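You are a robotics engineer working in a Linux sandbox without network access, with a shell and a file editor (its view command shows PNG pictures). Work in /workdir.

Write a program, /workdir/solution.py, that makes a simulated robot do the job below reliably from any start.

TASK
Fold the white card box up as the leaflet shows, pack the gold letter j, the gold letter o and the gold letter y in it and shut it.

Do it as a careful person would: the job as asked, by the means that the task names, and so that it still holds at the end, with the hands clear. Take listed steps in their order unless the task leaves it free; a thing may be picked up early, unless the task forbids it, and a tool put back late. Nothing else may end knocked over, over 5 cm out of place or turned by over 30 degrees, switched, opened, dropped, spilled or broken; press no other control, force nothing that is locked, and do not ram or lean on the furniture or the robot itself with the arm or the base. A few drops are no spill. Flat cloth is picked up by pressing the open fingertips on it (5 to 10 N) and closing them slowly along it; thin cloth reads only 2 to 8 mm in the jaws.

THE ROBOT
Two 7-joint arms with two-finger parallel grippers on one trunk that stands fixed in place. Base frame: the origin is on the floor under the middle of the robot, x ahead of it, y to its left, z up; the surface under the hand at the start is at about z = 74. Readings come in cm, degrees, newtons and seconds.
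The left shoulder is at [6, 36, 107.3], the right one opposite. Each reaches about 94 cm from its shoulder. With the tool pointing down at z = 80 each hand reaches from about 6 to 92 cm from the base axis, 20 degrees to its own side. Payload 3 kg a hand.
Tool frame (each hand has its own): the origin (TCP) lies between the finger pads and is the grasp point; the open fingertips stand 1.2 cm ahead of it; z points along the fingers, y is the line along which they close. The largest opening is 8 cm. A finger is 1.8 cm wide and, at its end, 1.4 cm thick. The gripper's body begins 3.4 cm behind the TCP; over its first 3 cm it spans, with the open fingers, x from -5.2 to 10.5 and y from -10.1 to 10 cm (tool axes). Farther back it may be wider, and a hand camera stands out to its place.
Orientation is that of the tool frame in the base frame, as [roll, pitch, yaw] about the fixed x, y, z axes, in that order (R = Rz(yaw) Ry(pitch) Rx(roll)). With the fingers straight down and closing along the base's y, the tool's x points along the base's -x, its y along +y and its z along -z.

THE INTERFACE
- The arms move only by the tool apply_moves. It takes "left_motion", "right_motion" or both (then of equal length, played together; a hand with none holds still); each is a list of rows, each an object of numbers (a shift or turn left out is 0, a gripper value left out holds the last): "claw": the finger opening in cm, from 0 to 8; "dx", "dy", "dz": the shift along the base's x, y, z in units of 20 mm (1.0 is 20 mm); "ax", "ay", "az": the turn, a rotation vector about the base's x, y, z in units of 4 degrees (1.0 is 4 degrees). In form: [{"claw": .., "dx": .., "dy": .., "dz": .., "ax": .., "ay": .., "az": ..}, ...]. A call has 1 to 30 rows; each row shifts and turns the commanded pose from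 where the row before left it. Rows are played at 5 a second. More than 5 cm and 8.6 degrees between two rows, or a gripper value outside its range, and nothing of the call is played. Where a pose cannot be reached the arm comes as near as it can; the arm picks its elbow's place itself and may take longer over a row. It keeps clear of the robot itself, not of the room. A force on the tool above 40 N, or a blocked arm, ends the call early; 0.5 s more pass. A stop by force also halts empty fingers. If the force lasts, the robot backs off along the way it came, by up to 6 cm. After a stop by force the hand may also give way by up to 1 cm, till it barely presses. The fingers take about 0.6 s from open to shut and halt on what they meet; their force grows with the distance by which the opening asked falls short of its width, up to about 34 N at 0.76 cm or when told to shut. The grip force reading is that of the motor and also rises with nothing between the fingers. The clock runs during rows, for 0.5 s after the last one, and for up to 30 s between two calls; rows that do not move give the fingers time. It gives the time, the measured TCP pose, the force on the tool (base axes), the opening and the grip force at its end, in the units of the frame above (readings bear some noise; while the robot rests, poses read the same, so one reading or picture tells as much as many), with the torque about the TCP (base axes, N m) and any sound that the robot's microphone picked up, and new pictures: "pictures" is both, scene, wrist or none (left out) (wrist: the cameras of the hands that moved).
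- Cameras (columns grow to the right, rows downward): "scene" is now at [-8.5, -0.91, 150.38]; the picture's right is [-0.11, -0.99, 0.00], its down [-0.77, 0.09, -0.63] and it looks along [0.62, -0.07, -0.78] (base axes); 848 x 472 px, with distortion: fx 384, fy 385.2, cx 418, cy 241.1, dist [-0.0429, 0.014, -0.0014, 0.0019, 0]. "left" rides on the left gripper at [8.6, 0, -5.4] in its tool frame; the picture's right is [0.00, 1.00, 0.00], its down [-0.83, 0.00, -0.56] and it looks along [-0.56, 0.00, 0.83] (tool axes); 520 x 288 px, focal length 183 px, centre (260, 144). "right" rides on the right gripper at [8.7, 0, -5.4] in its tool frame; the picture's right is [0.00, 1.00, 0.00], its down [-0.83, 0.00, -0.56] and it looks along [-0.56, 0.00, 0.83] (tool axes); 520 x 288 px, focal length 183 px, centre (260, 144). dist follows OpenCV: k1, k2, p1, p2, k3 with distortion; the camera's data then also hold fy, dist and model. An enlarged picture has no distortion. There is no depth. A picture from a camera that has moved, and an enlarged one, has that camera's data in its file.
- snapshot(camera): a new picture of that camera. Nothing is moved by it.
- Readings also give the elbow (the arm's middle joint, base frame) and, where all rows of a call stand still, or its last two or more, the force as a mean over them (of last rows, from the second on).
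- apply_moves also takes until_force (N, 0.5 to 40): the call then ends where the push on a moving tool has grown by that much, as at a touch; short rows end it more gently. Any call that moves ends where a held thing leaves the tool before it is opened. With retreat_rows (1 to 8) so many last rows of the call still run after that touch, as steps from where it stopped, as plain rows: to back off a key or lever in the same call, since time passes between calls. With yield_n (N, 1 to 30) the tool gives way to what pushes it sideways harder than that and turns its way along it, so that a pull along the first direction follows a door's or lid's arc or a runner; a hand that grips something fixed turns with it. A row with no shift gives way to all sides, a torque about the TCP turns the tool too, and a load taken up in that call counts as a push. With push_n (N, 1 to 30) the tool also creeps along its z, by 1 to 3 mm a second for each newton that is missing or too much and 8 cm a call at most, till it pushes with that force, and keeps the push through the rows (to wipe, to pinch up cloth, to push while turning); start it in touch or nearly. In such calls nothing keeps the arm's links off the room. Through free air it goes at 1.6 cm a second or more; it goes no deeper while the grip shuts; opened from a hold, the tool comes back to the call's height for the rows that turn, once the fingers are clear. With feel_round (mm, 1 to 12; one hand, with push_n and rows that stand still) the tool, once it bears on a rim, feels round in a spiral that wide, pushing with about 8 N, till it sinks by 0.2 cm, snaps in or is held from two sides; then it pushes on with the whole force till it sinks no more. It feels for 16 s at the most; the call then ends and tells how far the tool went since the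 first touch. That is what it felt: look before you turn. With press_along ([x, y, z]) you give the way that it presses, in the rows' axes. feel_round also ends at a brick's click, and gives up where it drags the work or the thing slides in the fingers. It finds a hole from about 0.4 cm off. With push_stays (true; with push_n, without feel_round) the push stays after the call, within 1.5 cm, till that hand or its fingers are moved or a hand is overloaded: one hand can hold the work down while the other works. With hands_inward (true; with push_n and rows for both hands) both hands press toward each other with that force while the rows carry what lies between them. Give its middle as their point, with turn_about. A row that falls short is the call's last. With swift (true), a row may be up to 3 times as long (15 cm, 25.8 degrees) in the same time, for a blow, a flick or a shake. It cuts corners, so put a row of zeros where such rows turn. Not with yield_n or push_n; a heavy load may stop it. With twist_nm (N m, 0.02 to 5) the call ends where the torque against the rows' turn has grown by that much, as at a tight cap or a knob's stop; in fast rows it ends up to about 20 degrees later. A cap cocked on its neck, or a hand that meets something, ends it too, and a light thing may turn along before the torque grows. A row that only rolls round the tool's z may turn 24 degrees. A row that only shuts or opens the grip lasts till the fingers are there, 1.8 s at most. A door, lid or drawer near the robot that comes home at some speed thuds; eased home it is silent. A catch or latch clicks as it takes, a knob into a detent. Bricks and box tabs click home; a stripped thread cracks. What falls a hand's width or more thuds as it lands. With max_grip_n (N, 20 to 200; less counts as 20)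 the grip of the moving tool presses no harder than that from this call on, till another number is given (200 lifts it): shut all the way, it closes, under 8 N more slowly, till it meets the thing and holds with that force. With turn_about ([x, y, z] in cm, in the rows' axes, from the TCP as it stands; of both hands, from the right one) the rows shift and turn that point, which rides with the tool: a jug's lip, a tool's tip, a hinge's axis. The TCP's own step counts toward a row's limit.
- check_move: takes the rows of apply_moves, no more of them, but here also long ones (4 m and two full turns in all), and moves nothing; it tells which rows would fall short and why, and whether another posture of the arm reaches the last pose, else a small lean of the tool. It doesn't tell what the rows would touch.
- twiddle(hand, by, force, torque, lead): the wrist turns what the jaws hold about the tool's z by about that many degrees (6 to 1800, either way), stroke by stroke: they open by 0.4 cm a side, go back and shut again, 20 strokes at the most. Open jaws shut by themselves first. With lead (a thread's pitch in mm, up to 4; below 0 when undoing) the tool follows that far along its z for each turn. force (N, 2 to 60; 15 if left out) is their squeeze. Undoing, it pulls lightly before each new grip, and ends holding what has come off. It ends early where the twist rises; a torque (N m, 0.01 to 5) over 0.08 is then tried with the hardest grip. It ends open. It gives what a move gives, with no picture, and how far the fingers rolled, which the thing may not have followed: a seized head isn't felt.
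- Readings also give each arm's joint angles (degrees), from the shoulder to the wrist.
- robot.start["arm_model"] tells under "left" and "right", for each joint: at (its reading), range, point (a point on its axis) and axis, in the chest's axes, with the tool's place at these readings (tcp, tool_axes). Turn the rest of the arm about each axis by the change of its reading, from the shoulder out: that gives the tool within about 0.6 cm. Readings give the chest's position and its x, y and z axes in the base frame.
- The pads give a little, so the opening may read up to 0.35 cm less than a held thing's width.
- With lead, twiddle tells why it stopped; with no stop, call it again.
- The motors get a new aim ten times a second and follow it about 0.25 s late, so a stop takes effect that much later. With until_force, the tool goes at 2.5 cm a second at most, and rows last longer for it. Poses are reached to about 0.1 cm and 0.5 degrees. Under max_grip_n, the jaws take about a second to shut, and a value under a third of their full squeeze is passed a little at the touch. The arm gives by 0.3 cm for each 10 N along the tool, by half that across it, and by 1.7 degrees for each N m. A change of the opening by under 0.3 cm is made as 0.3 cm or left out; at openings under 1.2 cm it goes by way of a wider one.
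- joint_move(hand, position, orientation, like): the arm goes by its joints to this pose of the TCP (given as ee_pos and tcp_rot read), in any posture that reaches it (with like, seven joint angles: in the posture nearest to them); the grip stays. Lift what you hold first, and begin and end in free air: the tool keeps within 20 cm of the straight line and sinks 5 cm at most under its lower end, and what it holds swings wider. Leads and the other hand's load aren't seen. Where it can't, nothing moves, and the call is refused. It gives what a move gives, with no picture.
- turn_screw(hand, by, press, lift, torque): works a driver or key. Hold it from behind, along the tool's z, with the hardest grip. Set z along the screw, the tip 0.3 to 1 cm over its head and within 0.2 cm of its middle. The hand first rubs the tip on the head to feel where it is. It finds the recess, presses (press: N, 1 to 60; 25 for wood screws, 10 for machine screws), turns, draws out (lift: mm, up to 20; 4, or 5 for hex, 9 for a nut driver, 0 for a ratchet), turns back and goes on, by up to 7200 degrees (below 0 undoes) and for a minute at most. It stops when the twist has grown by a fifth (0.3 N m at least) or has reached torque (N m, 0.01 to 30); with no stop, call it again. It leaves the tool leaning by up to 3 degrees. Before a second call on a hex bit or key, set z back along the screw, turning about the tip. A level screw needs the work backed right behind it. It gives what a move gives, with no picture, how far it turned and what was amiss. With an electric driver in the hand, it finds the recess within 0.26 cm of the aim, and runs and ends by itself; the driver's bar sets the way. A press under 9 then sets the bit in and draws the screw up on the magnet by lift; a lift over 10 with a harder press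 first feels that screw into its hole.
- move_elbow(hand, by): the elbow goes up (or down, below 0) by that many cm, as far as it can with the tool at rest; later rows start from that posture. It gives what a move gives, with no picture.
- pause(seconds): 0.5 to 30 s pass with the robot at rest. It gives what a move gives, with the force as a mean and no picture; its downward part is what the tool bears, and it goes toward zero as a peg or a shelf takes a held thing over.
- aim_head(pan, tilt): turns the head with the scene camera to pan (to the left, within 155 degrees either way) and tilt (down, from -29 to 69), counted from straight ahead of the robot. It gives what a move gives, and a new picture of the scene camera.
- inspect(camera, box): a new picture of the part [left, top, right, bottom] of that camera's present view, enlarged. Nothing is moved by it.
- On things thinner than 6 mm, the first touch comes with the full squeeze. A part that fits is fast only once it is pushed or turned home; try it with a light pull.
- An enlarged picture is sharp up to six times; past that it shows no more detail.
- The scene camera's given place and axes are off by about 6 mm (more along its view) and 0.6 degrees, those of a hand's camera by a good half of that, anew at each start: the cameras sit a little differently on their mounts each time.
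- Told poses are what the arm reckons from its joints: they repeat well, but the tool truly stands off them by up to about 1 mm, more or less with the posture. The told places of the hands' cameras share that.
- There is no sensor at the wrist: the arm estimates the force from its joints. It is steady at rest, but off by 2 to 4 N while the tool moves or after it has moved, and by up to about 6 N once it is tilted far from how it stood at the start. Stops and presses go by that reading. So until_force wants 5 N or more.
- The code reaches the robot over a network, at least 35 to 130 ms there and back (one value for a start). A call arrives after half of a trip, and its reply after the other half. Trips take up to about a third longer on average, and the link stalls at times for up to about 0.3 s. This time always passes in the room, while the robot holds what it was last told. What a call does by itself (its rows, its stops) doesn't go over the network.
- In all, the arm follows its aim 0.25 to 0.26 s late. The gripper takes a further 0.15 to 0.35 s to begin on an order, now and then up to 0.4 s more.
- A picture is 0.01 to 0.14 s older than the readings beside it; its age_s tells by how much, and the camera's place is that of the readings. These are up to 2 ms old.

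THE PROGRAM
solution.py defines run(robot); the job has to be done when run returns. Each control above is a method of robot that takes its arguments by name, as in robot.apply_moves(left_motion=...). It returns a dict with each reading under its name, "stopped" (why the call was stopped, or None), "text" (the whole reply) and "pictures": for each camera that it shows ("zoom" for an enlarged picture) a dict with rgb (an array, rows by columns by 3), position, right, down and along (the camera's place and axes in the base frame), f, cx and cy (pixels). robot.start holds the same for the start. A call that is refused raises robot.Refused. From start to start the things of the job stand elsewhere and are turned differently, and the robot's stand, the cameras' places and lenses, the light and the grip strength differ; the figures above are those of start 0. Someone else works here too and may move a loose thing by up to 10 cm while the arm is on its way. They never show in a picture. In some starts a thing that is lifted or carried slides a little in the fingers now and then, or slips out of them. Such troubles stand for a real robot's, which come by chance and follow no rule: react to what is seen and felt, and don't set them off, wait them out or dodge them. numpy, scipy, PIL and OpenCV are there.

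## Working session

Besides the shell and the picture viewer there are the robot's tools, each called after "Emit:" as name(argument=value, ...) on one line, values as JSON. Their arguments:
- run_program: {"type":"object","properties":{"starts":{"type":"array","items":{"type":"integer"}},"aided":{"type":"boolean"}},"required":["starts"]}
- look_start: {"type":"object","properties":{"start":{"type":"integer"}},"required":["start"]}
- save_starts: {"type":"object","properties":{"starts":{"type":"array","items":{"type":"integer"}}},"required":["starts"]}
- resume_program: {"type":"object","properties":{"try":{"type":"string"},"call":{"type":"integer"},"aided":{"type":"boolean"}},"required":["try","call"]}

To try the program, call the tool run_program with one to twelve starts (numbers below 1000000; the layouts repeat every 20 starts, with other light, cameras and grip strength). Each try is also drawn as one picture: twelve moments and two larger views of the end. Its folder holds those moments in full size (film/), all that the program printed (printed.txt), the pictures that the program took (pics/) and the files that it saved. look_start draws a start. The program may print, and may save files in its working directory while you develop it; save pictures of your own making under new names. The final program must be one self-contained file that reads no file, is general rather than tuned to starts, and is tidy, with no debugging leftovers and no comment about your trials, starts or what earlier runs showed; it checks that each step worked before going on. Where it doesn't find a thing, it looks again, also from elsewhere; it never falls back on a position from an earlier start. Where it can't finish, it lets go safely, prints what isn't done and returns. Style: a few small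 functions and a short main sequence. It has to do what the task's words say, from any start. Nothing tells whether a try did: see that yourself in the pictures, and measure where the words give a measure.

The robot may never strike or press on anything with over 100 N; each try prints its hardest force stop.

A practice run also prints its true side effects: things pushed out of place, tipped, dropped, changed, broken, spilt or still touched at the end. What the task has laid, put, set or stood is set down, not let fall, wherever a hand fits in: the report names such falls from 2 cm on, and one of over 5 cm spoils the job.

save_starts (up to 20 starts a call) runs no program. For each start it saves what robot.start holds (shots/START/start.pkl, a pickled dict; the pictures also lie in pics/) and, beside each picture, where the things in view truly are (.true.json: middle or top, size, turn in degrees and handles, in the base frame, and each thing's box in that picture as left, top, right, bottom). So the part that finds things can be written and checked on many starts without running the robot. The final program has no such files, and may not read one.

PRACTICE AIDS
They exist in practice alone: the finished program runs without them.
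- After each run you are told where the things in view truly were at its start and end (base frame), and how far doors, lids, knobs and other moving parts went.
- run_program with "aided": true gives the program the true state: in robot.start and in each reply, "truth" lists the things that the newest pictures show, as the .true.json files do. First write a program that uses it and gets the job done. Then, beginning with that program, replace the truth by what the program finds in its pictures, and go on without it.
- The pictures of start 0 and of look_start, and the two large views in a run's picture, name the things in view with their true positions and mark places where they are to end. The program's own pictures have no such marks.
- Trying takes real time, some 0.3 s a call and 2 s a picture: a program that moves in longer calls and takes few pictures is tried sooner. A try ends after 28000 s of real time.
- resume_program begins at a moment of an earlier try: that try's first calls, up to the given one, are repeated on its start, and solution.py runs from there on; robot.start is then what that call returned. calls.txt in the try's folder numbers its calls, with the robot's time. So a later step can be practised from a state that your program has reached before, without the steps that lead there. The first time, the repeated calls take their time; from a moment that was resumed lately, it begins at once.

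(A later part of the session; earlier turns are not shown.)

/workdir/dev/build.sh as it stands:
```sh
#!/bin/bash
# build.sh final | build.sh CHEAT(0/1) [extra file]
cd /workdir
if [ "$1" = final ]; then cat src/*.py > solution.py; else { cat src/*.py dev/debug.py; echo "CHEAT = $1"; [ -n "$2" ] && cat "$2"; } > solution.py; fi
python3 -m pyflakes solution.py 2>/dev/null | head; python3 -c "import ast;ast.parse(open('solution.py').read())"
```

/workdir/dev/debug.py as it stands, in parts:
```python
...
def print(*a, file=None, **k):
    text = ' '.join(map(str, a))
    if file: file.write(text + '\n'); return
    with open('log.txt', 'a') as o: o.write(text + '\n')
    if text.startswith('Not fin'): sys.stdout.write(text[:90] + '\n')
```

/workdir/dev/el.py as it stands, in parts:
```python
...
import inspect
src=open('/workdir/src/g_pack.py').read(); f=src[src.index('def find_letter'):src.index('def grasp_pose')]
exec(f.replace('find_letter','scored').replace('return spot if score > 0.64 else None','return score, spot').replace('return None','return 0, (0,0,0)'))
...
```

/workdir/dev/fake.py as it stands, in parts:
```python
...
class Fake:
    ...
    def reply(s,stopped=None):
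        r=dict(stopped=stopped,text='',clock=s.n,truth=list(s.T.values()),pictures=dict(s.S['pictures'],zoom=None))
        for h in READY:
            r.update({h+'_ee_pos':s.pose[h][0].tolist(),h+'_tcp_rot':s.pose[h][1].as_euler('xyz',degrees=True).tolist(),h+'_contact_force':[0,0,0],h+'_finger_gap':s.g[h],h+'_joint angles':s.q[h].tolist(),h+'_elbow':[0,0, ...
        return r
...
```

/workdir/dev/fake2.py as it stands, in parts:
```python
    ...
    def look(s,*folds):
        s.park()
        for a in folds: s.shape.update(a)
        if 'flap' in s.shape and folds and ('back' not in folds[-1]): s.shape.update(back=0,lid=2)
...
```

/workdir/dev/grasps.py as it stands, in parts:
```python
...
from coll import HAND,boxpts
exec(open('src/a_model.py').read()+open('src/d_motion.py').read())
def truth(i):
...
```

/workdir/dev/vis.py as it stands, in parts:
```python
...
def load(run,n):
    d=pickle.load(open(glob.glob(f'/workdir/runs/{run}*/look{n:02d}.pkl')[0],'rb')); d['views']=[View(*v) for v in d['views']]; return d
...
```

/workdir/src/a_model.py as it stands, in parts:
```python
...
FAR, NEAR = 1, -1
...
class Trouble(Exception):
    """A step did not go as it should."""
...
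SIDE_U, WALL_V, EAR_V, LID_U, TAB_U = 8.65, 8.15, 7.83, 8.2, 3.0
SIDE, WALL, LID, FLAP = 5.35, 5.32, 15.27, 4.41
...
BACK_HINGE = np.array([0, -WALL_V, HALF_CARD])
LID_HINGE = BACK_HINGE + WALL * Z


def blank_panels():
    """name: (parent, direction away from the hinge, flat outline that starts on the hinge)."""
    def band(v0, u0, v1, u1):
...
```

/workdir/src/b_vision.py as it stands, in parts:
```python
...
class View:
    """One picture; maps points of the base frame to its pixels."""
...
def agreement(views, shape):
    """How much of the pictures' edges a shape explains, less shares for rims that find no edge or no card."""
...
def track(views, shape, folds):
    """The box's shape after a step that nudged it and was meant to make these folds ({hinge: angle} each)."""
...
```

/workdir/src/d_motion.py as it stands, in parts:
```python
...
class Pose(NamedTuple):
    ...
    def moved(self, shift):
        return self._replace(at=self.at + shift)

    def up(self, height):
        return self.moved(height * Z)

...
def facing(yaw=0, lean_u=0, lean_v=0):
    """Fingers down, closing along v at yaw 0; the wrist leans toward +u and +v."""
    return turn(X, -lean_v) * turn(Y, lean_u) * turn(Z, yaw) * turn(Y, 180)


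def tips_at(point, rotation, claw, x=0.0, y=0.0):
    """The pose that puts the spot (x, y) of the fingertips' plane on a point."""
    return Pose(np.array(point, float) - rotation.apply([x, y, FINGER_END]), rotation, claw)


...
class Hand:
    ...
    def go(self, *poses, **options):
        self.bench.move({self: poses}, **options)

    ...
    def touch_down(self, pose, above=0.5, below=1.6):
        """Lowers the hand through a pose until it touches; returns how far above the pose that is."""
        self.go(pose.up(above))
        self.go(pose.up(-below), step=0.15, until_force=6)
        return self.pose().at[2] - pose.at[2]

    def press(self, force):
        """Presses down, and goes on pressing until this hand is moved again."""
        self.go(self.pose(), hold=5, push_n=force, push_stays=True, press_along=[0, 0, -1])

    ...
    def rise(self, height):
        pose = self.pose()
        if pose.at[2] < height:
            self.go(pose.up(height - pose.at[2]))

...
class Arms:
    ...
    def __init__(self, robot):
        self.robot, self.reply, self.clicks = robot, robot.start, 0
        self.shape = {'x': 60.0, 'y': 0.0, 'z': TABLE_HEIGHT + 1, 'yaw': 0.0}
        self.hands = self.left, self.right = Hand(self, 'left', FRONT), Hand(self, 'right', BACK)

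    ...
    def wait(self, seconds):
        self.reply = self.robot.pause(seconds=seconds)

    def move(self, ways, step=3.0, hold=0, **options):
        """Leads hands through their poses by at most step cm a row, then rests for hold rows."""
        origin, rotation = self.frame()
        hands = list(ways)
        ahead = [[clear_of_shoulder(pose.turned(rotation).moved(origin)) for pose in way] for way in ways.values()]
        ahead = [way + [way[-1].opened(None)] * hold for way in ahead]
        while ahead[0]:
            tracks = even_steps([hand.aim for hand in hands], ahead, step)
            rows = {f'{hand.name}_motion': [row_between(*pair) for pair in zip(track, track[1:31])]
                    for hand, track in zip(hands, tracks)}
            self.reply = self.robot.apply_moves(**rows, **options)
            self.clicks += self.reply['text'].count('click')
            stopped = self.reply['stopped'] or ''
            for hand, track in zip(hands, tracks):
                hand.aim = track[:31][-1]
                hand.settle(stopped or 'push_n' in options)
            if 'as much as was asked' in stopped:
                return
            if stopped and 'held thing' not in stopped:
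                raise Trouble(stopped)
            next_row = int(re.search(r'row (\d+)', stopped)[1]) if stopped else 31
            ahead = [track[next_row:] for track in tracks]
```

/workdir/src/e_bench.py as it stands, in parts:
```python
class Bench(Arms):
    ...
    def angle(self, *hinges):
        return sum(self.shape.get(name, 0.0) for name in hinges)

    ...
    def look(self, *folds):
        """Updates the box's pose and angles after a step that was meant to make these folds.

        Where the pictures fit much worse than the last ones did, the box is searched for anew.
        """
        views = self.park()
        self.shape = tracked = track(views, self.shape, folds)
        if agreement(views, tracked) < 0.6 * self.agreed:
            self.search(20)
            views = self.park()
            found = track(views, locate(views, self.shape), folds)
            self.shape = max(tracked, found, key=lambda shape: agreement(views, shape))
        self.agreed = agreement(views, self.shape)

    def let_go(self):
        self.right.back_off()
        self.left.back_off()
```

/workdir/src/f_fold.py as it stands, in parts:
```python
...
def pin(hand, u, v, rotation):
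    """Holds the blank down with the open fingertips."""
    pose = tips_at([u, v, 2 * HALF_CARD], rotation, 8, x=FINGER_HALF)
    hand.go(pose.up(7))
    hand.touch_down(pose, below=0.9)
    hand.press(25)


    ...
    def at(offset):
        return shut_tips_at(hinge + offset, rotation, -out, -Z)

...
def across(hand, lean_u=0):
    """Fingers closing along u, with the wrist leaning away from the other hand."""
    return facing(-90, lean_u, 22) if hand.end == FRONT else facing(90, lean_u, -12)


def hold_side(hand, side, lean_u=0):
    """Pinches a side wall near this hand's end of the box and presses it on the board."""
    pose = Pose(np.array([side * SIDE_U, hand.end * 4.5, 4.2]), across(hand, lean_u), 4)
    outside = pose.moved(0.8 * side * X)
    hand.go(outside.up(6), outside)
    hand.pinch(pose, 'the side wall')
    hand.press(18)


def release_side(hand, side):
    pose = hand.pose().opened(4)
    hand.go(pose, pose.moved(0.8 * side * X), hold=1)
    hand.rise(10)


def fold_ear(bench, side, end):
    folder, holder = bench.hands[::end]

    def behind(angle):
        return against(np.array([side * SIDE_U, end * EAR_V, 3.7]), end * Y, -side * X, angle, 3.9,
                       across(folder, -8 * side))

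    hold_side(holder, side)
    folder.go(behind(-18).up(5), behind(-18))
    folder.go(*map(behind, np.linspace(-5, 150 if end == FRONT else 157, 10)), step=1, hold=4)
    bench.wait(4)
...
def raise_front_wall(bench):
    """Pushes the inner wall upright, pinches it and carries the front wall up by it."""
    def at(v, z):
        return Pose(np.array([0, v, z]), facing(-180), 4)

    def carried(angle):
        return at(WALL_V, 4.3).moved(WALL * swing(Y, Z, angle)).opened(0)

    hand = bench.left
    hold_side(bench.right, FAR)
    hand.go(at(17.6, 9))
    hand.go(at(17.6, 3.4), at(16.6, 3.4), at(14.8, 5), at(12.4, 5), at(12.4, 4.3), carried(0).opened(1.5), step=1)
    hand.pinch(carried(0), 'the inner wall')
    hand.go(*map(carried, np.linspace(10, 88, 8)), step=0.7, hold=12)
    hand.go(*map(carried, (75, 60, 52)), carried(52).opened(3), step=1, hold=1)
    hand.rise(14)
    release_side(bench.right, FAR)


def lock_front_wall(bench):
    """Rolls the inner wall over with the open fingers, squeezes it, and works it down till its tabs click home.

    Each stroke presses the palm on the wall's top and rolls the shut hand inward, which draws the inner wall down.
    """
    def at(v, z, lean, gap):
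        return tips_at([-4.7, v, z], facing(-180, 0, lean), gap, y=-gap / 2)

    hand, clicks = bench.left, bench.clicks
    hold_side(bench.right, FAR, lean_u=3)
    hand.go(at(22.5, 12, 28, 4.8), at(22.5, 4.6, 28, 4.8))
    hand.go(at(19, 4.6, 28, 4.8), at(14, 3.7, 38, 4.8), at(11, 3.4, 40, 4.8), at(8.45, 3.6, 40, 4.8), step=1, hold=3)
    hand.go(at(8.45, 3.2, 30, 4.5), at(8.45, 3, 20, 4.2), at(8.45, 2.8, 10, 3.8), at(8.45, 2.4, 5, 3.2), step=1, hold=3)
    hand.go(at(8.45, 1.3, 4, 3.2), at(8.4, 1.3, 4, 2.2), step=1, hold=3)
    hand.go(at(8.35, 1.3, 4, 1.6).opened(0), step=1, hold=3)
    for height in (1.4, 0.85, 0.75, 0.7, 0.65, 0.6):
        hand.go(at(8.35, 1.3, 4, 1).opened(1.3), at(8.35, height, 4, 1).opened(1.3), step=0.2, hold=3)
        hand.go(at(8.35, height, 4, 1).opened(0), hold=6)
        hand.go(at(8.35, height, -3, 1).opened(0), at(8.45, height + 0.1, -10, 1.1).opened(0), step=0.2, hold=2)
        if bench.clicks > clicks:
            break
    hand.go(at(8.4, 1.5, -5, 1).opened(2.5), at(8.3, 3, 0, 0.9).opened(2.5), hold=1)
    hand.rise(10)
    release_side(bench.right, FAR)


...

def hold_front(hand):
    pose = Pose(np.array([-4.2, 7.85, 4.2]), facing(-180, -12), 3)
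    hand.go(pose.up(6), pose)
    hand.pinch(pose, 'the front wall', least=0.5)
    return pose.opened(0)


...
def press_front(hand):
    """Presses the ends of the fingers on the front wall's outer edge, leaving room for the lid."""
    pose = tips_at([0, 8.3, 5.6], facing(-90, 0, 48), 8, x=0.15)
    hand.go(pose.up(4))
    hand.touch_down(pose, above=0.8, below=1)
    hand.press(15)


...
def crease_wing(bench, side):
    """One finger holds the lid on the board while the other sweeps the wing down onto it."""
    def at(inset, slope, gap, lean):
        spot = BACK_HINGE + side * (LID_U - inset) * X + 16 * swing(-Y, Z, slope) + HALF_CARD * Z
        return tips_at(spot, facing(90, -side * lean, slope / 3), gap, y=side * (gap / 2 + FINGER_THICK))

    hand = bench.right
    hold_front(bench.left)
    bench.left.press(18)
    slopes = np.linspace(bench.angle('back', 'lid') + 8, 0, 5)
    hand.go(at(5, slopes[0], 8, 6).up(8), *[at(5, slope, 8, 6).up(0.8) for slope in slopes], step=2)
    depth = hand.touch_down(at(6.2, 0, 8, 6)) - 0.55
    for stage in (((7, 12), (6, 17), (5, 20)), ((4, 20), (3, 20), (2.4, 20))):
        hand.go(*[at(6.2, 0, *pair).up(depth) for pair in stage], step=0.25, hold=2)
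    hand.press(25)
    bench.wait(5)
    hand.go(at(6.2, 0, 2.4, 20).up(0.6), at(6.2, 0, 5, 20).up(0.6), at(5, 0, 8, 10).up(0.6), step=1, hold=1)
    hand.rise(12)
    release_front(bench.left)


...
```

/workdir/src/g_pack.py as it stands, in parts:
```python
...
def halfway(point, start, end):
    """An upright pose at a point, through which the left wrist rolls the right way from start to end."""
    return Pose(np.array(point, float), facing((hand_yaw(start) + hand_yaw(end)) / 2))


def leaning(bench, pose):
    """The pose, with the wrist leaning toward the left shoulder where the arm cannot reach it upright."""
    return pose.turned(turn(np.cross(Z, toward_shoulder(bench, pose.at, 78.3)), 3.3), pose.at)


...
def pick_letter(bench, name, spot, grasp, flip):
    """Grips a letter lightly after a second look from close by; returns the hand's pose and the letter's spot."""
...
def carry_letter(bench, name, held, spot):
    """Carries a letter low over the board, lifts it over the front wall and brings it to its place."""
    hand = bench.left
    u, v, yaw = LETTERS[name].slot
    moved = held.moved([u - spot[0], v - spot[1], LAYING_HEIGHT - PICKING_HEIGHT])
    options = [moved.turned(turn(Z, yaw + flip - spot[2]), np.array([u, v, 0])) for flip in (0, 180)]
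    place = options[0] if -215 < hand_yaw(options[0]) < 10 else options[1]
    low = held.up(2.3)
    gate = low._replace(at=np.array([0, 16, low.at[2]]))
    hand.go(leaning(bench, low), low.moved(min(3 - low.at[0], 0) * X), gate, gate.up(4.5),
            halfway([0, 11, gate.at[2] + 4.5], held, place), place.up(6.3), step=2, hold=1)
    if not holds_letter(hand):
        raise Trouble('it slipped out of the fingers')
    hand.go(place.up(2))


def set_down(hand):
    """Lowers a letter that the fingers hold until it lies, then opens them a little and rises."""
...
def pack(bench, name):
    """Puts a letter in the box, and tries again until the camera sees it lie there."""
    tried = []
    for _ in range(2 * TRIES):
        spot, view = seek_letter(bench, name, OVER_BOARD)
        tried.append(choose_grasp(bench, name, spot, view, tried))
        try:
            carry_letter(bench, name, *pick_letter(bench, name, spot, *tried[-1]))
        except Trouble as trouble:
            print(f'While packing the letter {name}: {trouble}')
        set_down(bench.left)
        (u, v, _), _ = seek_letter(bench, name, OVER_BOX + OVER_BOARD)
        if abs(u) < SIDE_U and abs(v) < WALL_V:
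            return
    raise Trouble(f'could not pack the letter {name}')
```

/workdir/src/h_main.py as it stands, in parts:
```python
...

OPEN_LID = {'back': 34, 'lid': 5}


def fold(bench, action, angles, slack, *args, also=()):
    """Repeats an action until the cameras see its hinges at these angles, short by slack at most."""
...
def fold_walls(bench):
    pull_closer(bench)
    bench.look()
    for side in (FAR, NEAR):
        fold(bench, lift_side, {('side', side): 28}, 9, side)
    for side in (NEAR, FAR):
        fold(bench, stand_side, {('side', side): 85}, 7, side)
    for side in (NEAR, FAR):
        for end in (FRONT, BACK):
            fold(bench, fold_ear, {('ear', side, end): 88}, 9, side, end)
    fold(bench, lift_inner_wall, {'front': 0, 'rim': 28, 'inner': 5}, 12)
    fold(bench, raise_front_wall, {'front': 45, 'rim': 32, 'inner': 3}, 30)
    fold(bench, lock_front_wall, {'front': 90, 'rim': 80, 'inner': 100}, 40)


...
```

```bash
cd /workdir/dev; cat > sprung.py <<'EOF'
from vis import *
LOCKED={'front':90,'rim':80,'inner':100}
SPRUNG={'front':50,'rim':44,'inner':68}
def job(folder):
    out=[];on=False;last={}
    for f in sorted(glob.glob(folder+'/look*.pkl')):
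        d=pickle.load(open(f,'rb')); T=d['true']
        if on and T:
            V=[View(*v) for v in d['views']]
            if T['front']>80: last={k:d['prior'][k] for k in LOCKED}
            s=track(V,{**d['prior'],**last},[LOCKED]+list(d['folds']))
            a=agreement(V,{**d['shape'],**LOCKED}); b=agreement(V,{**d['shape'],**SPRUNG})
            out.append((T['front']<80,round(s['front']),round(a-b)))
        if 'lock' in d['tag']: on=True
    ok=[o for o in out if not o[0]]; bad=[o for o in out if o[0]]
    return f"{folder[14:]} locked: "+(f"front min {min(o[1] for o in ok)} diff min {min(o[2] for o in ok)}" if ok else '')+' sprung: '+' '.join(f'{o[1]}/{o[2]}' for o in bad)
if __name__=='__main__':
    from multiprocessing import Pool
    print('\n'.join(Pool(4).map(job,[f for r in sys.argv[1:] for f in sorted(glob.glob(f'/workdir/runs/{r}*'))])))
EOF
nproc; time python3 sprung.py 082 081_start8
```

```text
2
082_start103 locked: front min 87 diff min 148 sprung: 42/-67 37/16 37/14 91/13
082_start108 locked: front min 80 diff min 103 sprung: 
082_start109 locked: front min 87 diff min 150 sprung: 33/25 60/36 58/40 58/45 52/23
082_start110 locked: front min 87 diff min 118 sprung: 46/-62 94/-4
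082_start112 locked: front min 88 diff min 149 sprung: 77/9 69/-4 58/-30 54/-34 51/-112
082_start113 locked: front min 87 diff min 127 sprung: 39/-71 49/-122 39/4
082_start116 locked: front min 87 diff min 144 sprung: 
082_start117 locked: front min 88 diff min 125 sprung: 44/53 63/38 63/79 63/64 63/40 56/48 63/53
081_start85 locked: front min 56 diff min 131 sprung: 
081_start87 locked: front min 87 diff min 137 sprung: 
081_start88 locked: front min 74 diff min -32 sprung: 
real	2m20.721s
user	4m30.698s
sys	0m0.434s
```

```bash
cd /workdir; python3 - <<'EOF'
import re
def sub(f,a,b,n=1):
    s=open(f).read(); assert s.count(a)>=1,(f,a); open(f,'w').write(s.replace(a,b) if n==0 else s.replace(a,b,n))
F='src/f_fold.py'
sub(F,"hold_side(bench.right, FAR, lean_u=3)","hold_side(bench.right, FAR)")
sub(F,"def hold_side(hand, side, lean_u=0):","def hold_side(hand, side):")
sub(F,"across(hand, lean_u), 4)","across(hand), 4)")
sub(F,'''def lock_front_wall(bench):''','''def seat_tabs(hand):
    """Presses the top of the front wall level, which drives the inner wall's tabs fully into their slots."""
    pose = tips_at([0, 7.9, 5.6], facing(-90, 0, -3), 0)
    hand.go(pose.up(4))
    hand.touch_down(pose, above=0.8, below=0.8)
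    hand.go(hand.pose().up(-0.3), step=0.15, hold=10)
    hand.go(pose.up(3))


def lock_front_wall(bench):''')
sub(F,'''    hand.rise(10)
    release_side(bench.right, FAR)


# ---------------------------------------------------------------- lid
''','''    hand.rise(10)
    release_side(bench.right, FAR)
    if bench.clicks > clicks:
        seat_tabs(hand)


def keep_front_locked(bench):
    if bench.angle('front') < 70:
        fold(bench, lock_front_wall, LOCKED_FRONT, 40)


# ---------------------------------------------------------------- lid
''')
sub(F,'''def hold_front(hand):
''','''def hold_front(hand):
    keep_front_locked(hand.bench)
''')
sub(F,'''    pose = tips_at([0, 8.3, 5.6], facing(-90, 0, 48), 8, x=0.15)
''','''    keep_front_locked(hand.bench)
    seat_tabs(hand)
    pose = tips_at([0, 8.3, 5.6], facing(-90, 0, 48), 8, x=0.15)
''')
sub(F,"((4, 20), (3, 20), (2.4, 20))):","((4, 20), (3, 20), (2.4, 20), (2.4, 13))):")
sub(F,"    hand.press(25)\n    bench.wait(5)","    bench.wait(5)")
sub('src/a_model.py','''LID_HINGE = BACK_HINGE + WALL * Z
''','''LID_HINGE = BACK_HINGE + WALL * Z
LOCKED_FRONT = {'front': 90, 'rim': 80, 'inner': 100}
SPRUNG_FRONT = {'front': 50, 'rim': 44, 'inner': 68}
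OPEN_LID = {'back': 34, 'lid': 5}
''')
H='src/h_main.py'
sub(H,"OPEN_LID = {'back': 34, 'lid': 5}\n\n\n","")
sub(H,"{'front': 90, 'rim': 80, 'inner': 100}","LOCKED_FRONT")
sub('src/e_bench.py','''        self.agreed = agreement(views, self.shape)

    def let_go''','''        self.agreed = agreement(views, self.shape)
        sprung = {**self.shape, **SPRUNG_FRONT}
        if self.angle('front') > 70 and self.angle('back', 'lid') < 100 and agreement(views, sprung) > self.agreed - 75:
            self.shape = sprung

    def let_go''')
M='src/d_motion.py'
sub(M,"self.robot, self.reply, self.clicks = robot, robot.start, 0","self.robot, self.reply = robot, robot.start\n        self.clicks = self.slips = 0")
sub(M,'''            stopped = self.reply['stopped'] or ''
''','''            stopped = self.reply['stopped'] or ''
            self.slips += 'held thing' in stopped
''')
G='src/g_pack.py'
sub(G,'''    hand.go(leaning(bench, low), low.moved(min(3 - low.at[0], 0) * X), gate, gate.up(4.5),
            halfway([0, 11, gate.at[2] + 4.5], held, place), place.up(6.3), step=2, hold=1)
''','''    way, slips = [leaning(bench, low), low.moved(min(3 - low.at[0], 0) * X), gate], bench.slips
    hand.go(*way, step=2, hold=1)
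    if bench.slips > slips:
        hand.go(*reversed(way), step=2)
        raise Trouble('it slid in the fingers')
    hand.go(gate.up(4.5), halfway([0, 11, gate.at[2] + 4.5], held, place), place.up(6.3), step=2, hold=1)
''')
sub(G,'''            carry_letter(bench, name, *pick_letter(bench, name, spot, *tried[-1]))
        except Trouble as trouble:
            print(f'While packing the letter {name}: {trouble}')
        set_down(bench.left)
''','''            carry_letter(bench, name, *pick_letter(bench, name, spot, *tried[-1]))
            set_down(bench.left)
        except Trouble as trouble:
            print(f'While packing the letter {name}: {trouble}')
            set_down(bench.left)
            bench.look(OPEN_LID)
''')
sub(G,"if abs(u) < SIDE_U and abs(v) < WALL_V:","if abs(u) < SIDE_U - 1.5 and abs(v) < WALL_V - 1.5:")
EOF
cat dev/fake2.py | head -70
```

```text
# kinematic dry run of the final program: fake2.py [starts]
import sys,glob,io,contextlib,traceback
sys.path.insert(0,'/workdir/dev')
import fake, numpy as np, types
from multiprocessing import Pool
m=types.ModuleType('m'); exec(compile(''.join(open(f).read() for f in sorted(glob.glob('/workdir/src/*.py'))),'solution','exec'),m.__dict__)
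def one(i):
    f=fake.Fake(i); b=f.T['white card box']
    def survey(s):
        for h in (s.right,s.left): h.get_ready()
        s.shape=dict(x=b['centre'][0],y=b['centre'][1],z=75.2,yaw=b['yaw']%360-180); s.park(0,-4); s.park(170,4); s.park()
    def look(s,*folds):
        s.park()
        for a in folds: s.shape.update(a)
        if 'flap' in s.shape and folds and ('back' not in folds[-1]): s.shape.update(back=0,lid=2)
    m.Bench.survey=survey; m.Bench.look=look; m.Bench.views=lambda s:[]; m.pack=lambda *a:None; m.picture_from=lambda b,*w:b.left.go(*w); m.gold_map=lambda *a:np.zeros((9,9),bool); m.clearance=lambda g:lambda p:-abs(p[:,0].mean()-(1.5,-1.5,4.8,-4.8)[i%4])
    m.room_on_board=lambda b:5; m.Bench.left_view=lambda s:None; m.Hand.pinch=lambda s,p,w,**k:s.go(p.opened(0),step=.3)
    def td(s,p,above=.5,below=1.6): s.go(p); return 0
    m.Hand.touch_down=td
    go=m.Hand.go
    m.run(f)
    out=[]
    for k,th in(('arms',1.5),('leaf',1.0),('reach',1),('near',2),('joint',4)):
        L={}
        for kk,v,t in f.log:
            if kk==k: L[t]=min(v,L.get(t,99))
        L=sorted((v,t) for t,v in L.items()); out.append(k+' '+' '.join(f'{v:.1f}@{t}' for j,(v,t) in enumerate(L[:5]) if j==0 or v<th))
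    return f"{i} ({b['centre'][0]:.0f},{b['centre'][1]:.0f}) "+' | '.join(out)
if __name__=='__main__':
    with Pool(2) as p:
        for r in p.imap(one,list(map(int,sys.argv[1:] or (0,10,3,16,13,12,15,4)))): print(r,flush=True)
```

```bash
cd /workdir; python3 - <<'EOF'
def sub(f,a,b,n=1):
    s=open(f).read(); assert s.count(a)>=1,(f,a); open(f,'w').write(s.replace(a,b,n))
F='src/f_fold.py'
sub(F,"((4, 20), (3, 20), (2.4, 20), (2.4, 13))):","((4, 20), (3, 20), (2.4, 20))):")
sub(F,"step=0.25, hold=2)\n    bench.wait(5)","step=0.25, hold=2)\n    hand.go(at(6.2, 0, 2.4, 13).up(depth), step=0.25, hold=24)")
EOF
sed -i 's/m.Hand.touch_down=td/m.Hand.touch_down=td; m.Arms.clicks=property(lambda s,c=iter(range(9999)):next(c),lambda s,v:None)/' dev/fake2.py; time python3 dev/fake2.py 10 3 12 16 | cut -c1-330; dev/build.sh 0
```

```text
10 (68,-20) arms 0.6@lock_front_wallhh 1.1@parkha | leaf 1.1@pull_closerr | reach 1.0@fold_earl | near 10.7@fold_wingr | joint -3.8@shut_lidr2 -3.1@raise_folded_lidl2 -0.6@shut_lidl2 0.9@parkl2 2.1@lock_front_walll2
3 (63,-24) arms 0.6@lock_front_wallhh | leaf 1.1@pull_closerr | reach 1.7@fold_wingr | near 11.7@stand_sider | joint 1.6@fold_wingr2 3.6@raise_folded_lidl2 3.9@lock_front_walll2
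12 (43,-17) arms 0.6@lock_front_wallhh | leaf 1.2@pull_closerr | reach 15.7@fold_earl | near 0.6@parkr 1.1@stand_sider 1.6@fold_earr 1.7@crease_wingr 1.9@lift_sider | joint -8.9@shut_lidr2 -5.0@parkr2 2.3@fold_wingr2
16 (68,-10) arms 0.6@lock_front_wallhh | leaf 1.1@pull_closerr | reach 2.9@lift_sider | near 7.5@fold_wingr | joint -4.2@raise_folded_lidl2 -3.9@shut_lidl2 -2.8@lock_front_walll2 -2.1@shut_lidr2 -0.8@parkl2
real	0m26.216s
user	0m43.363s
sys	0m7.242s
```

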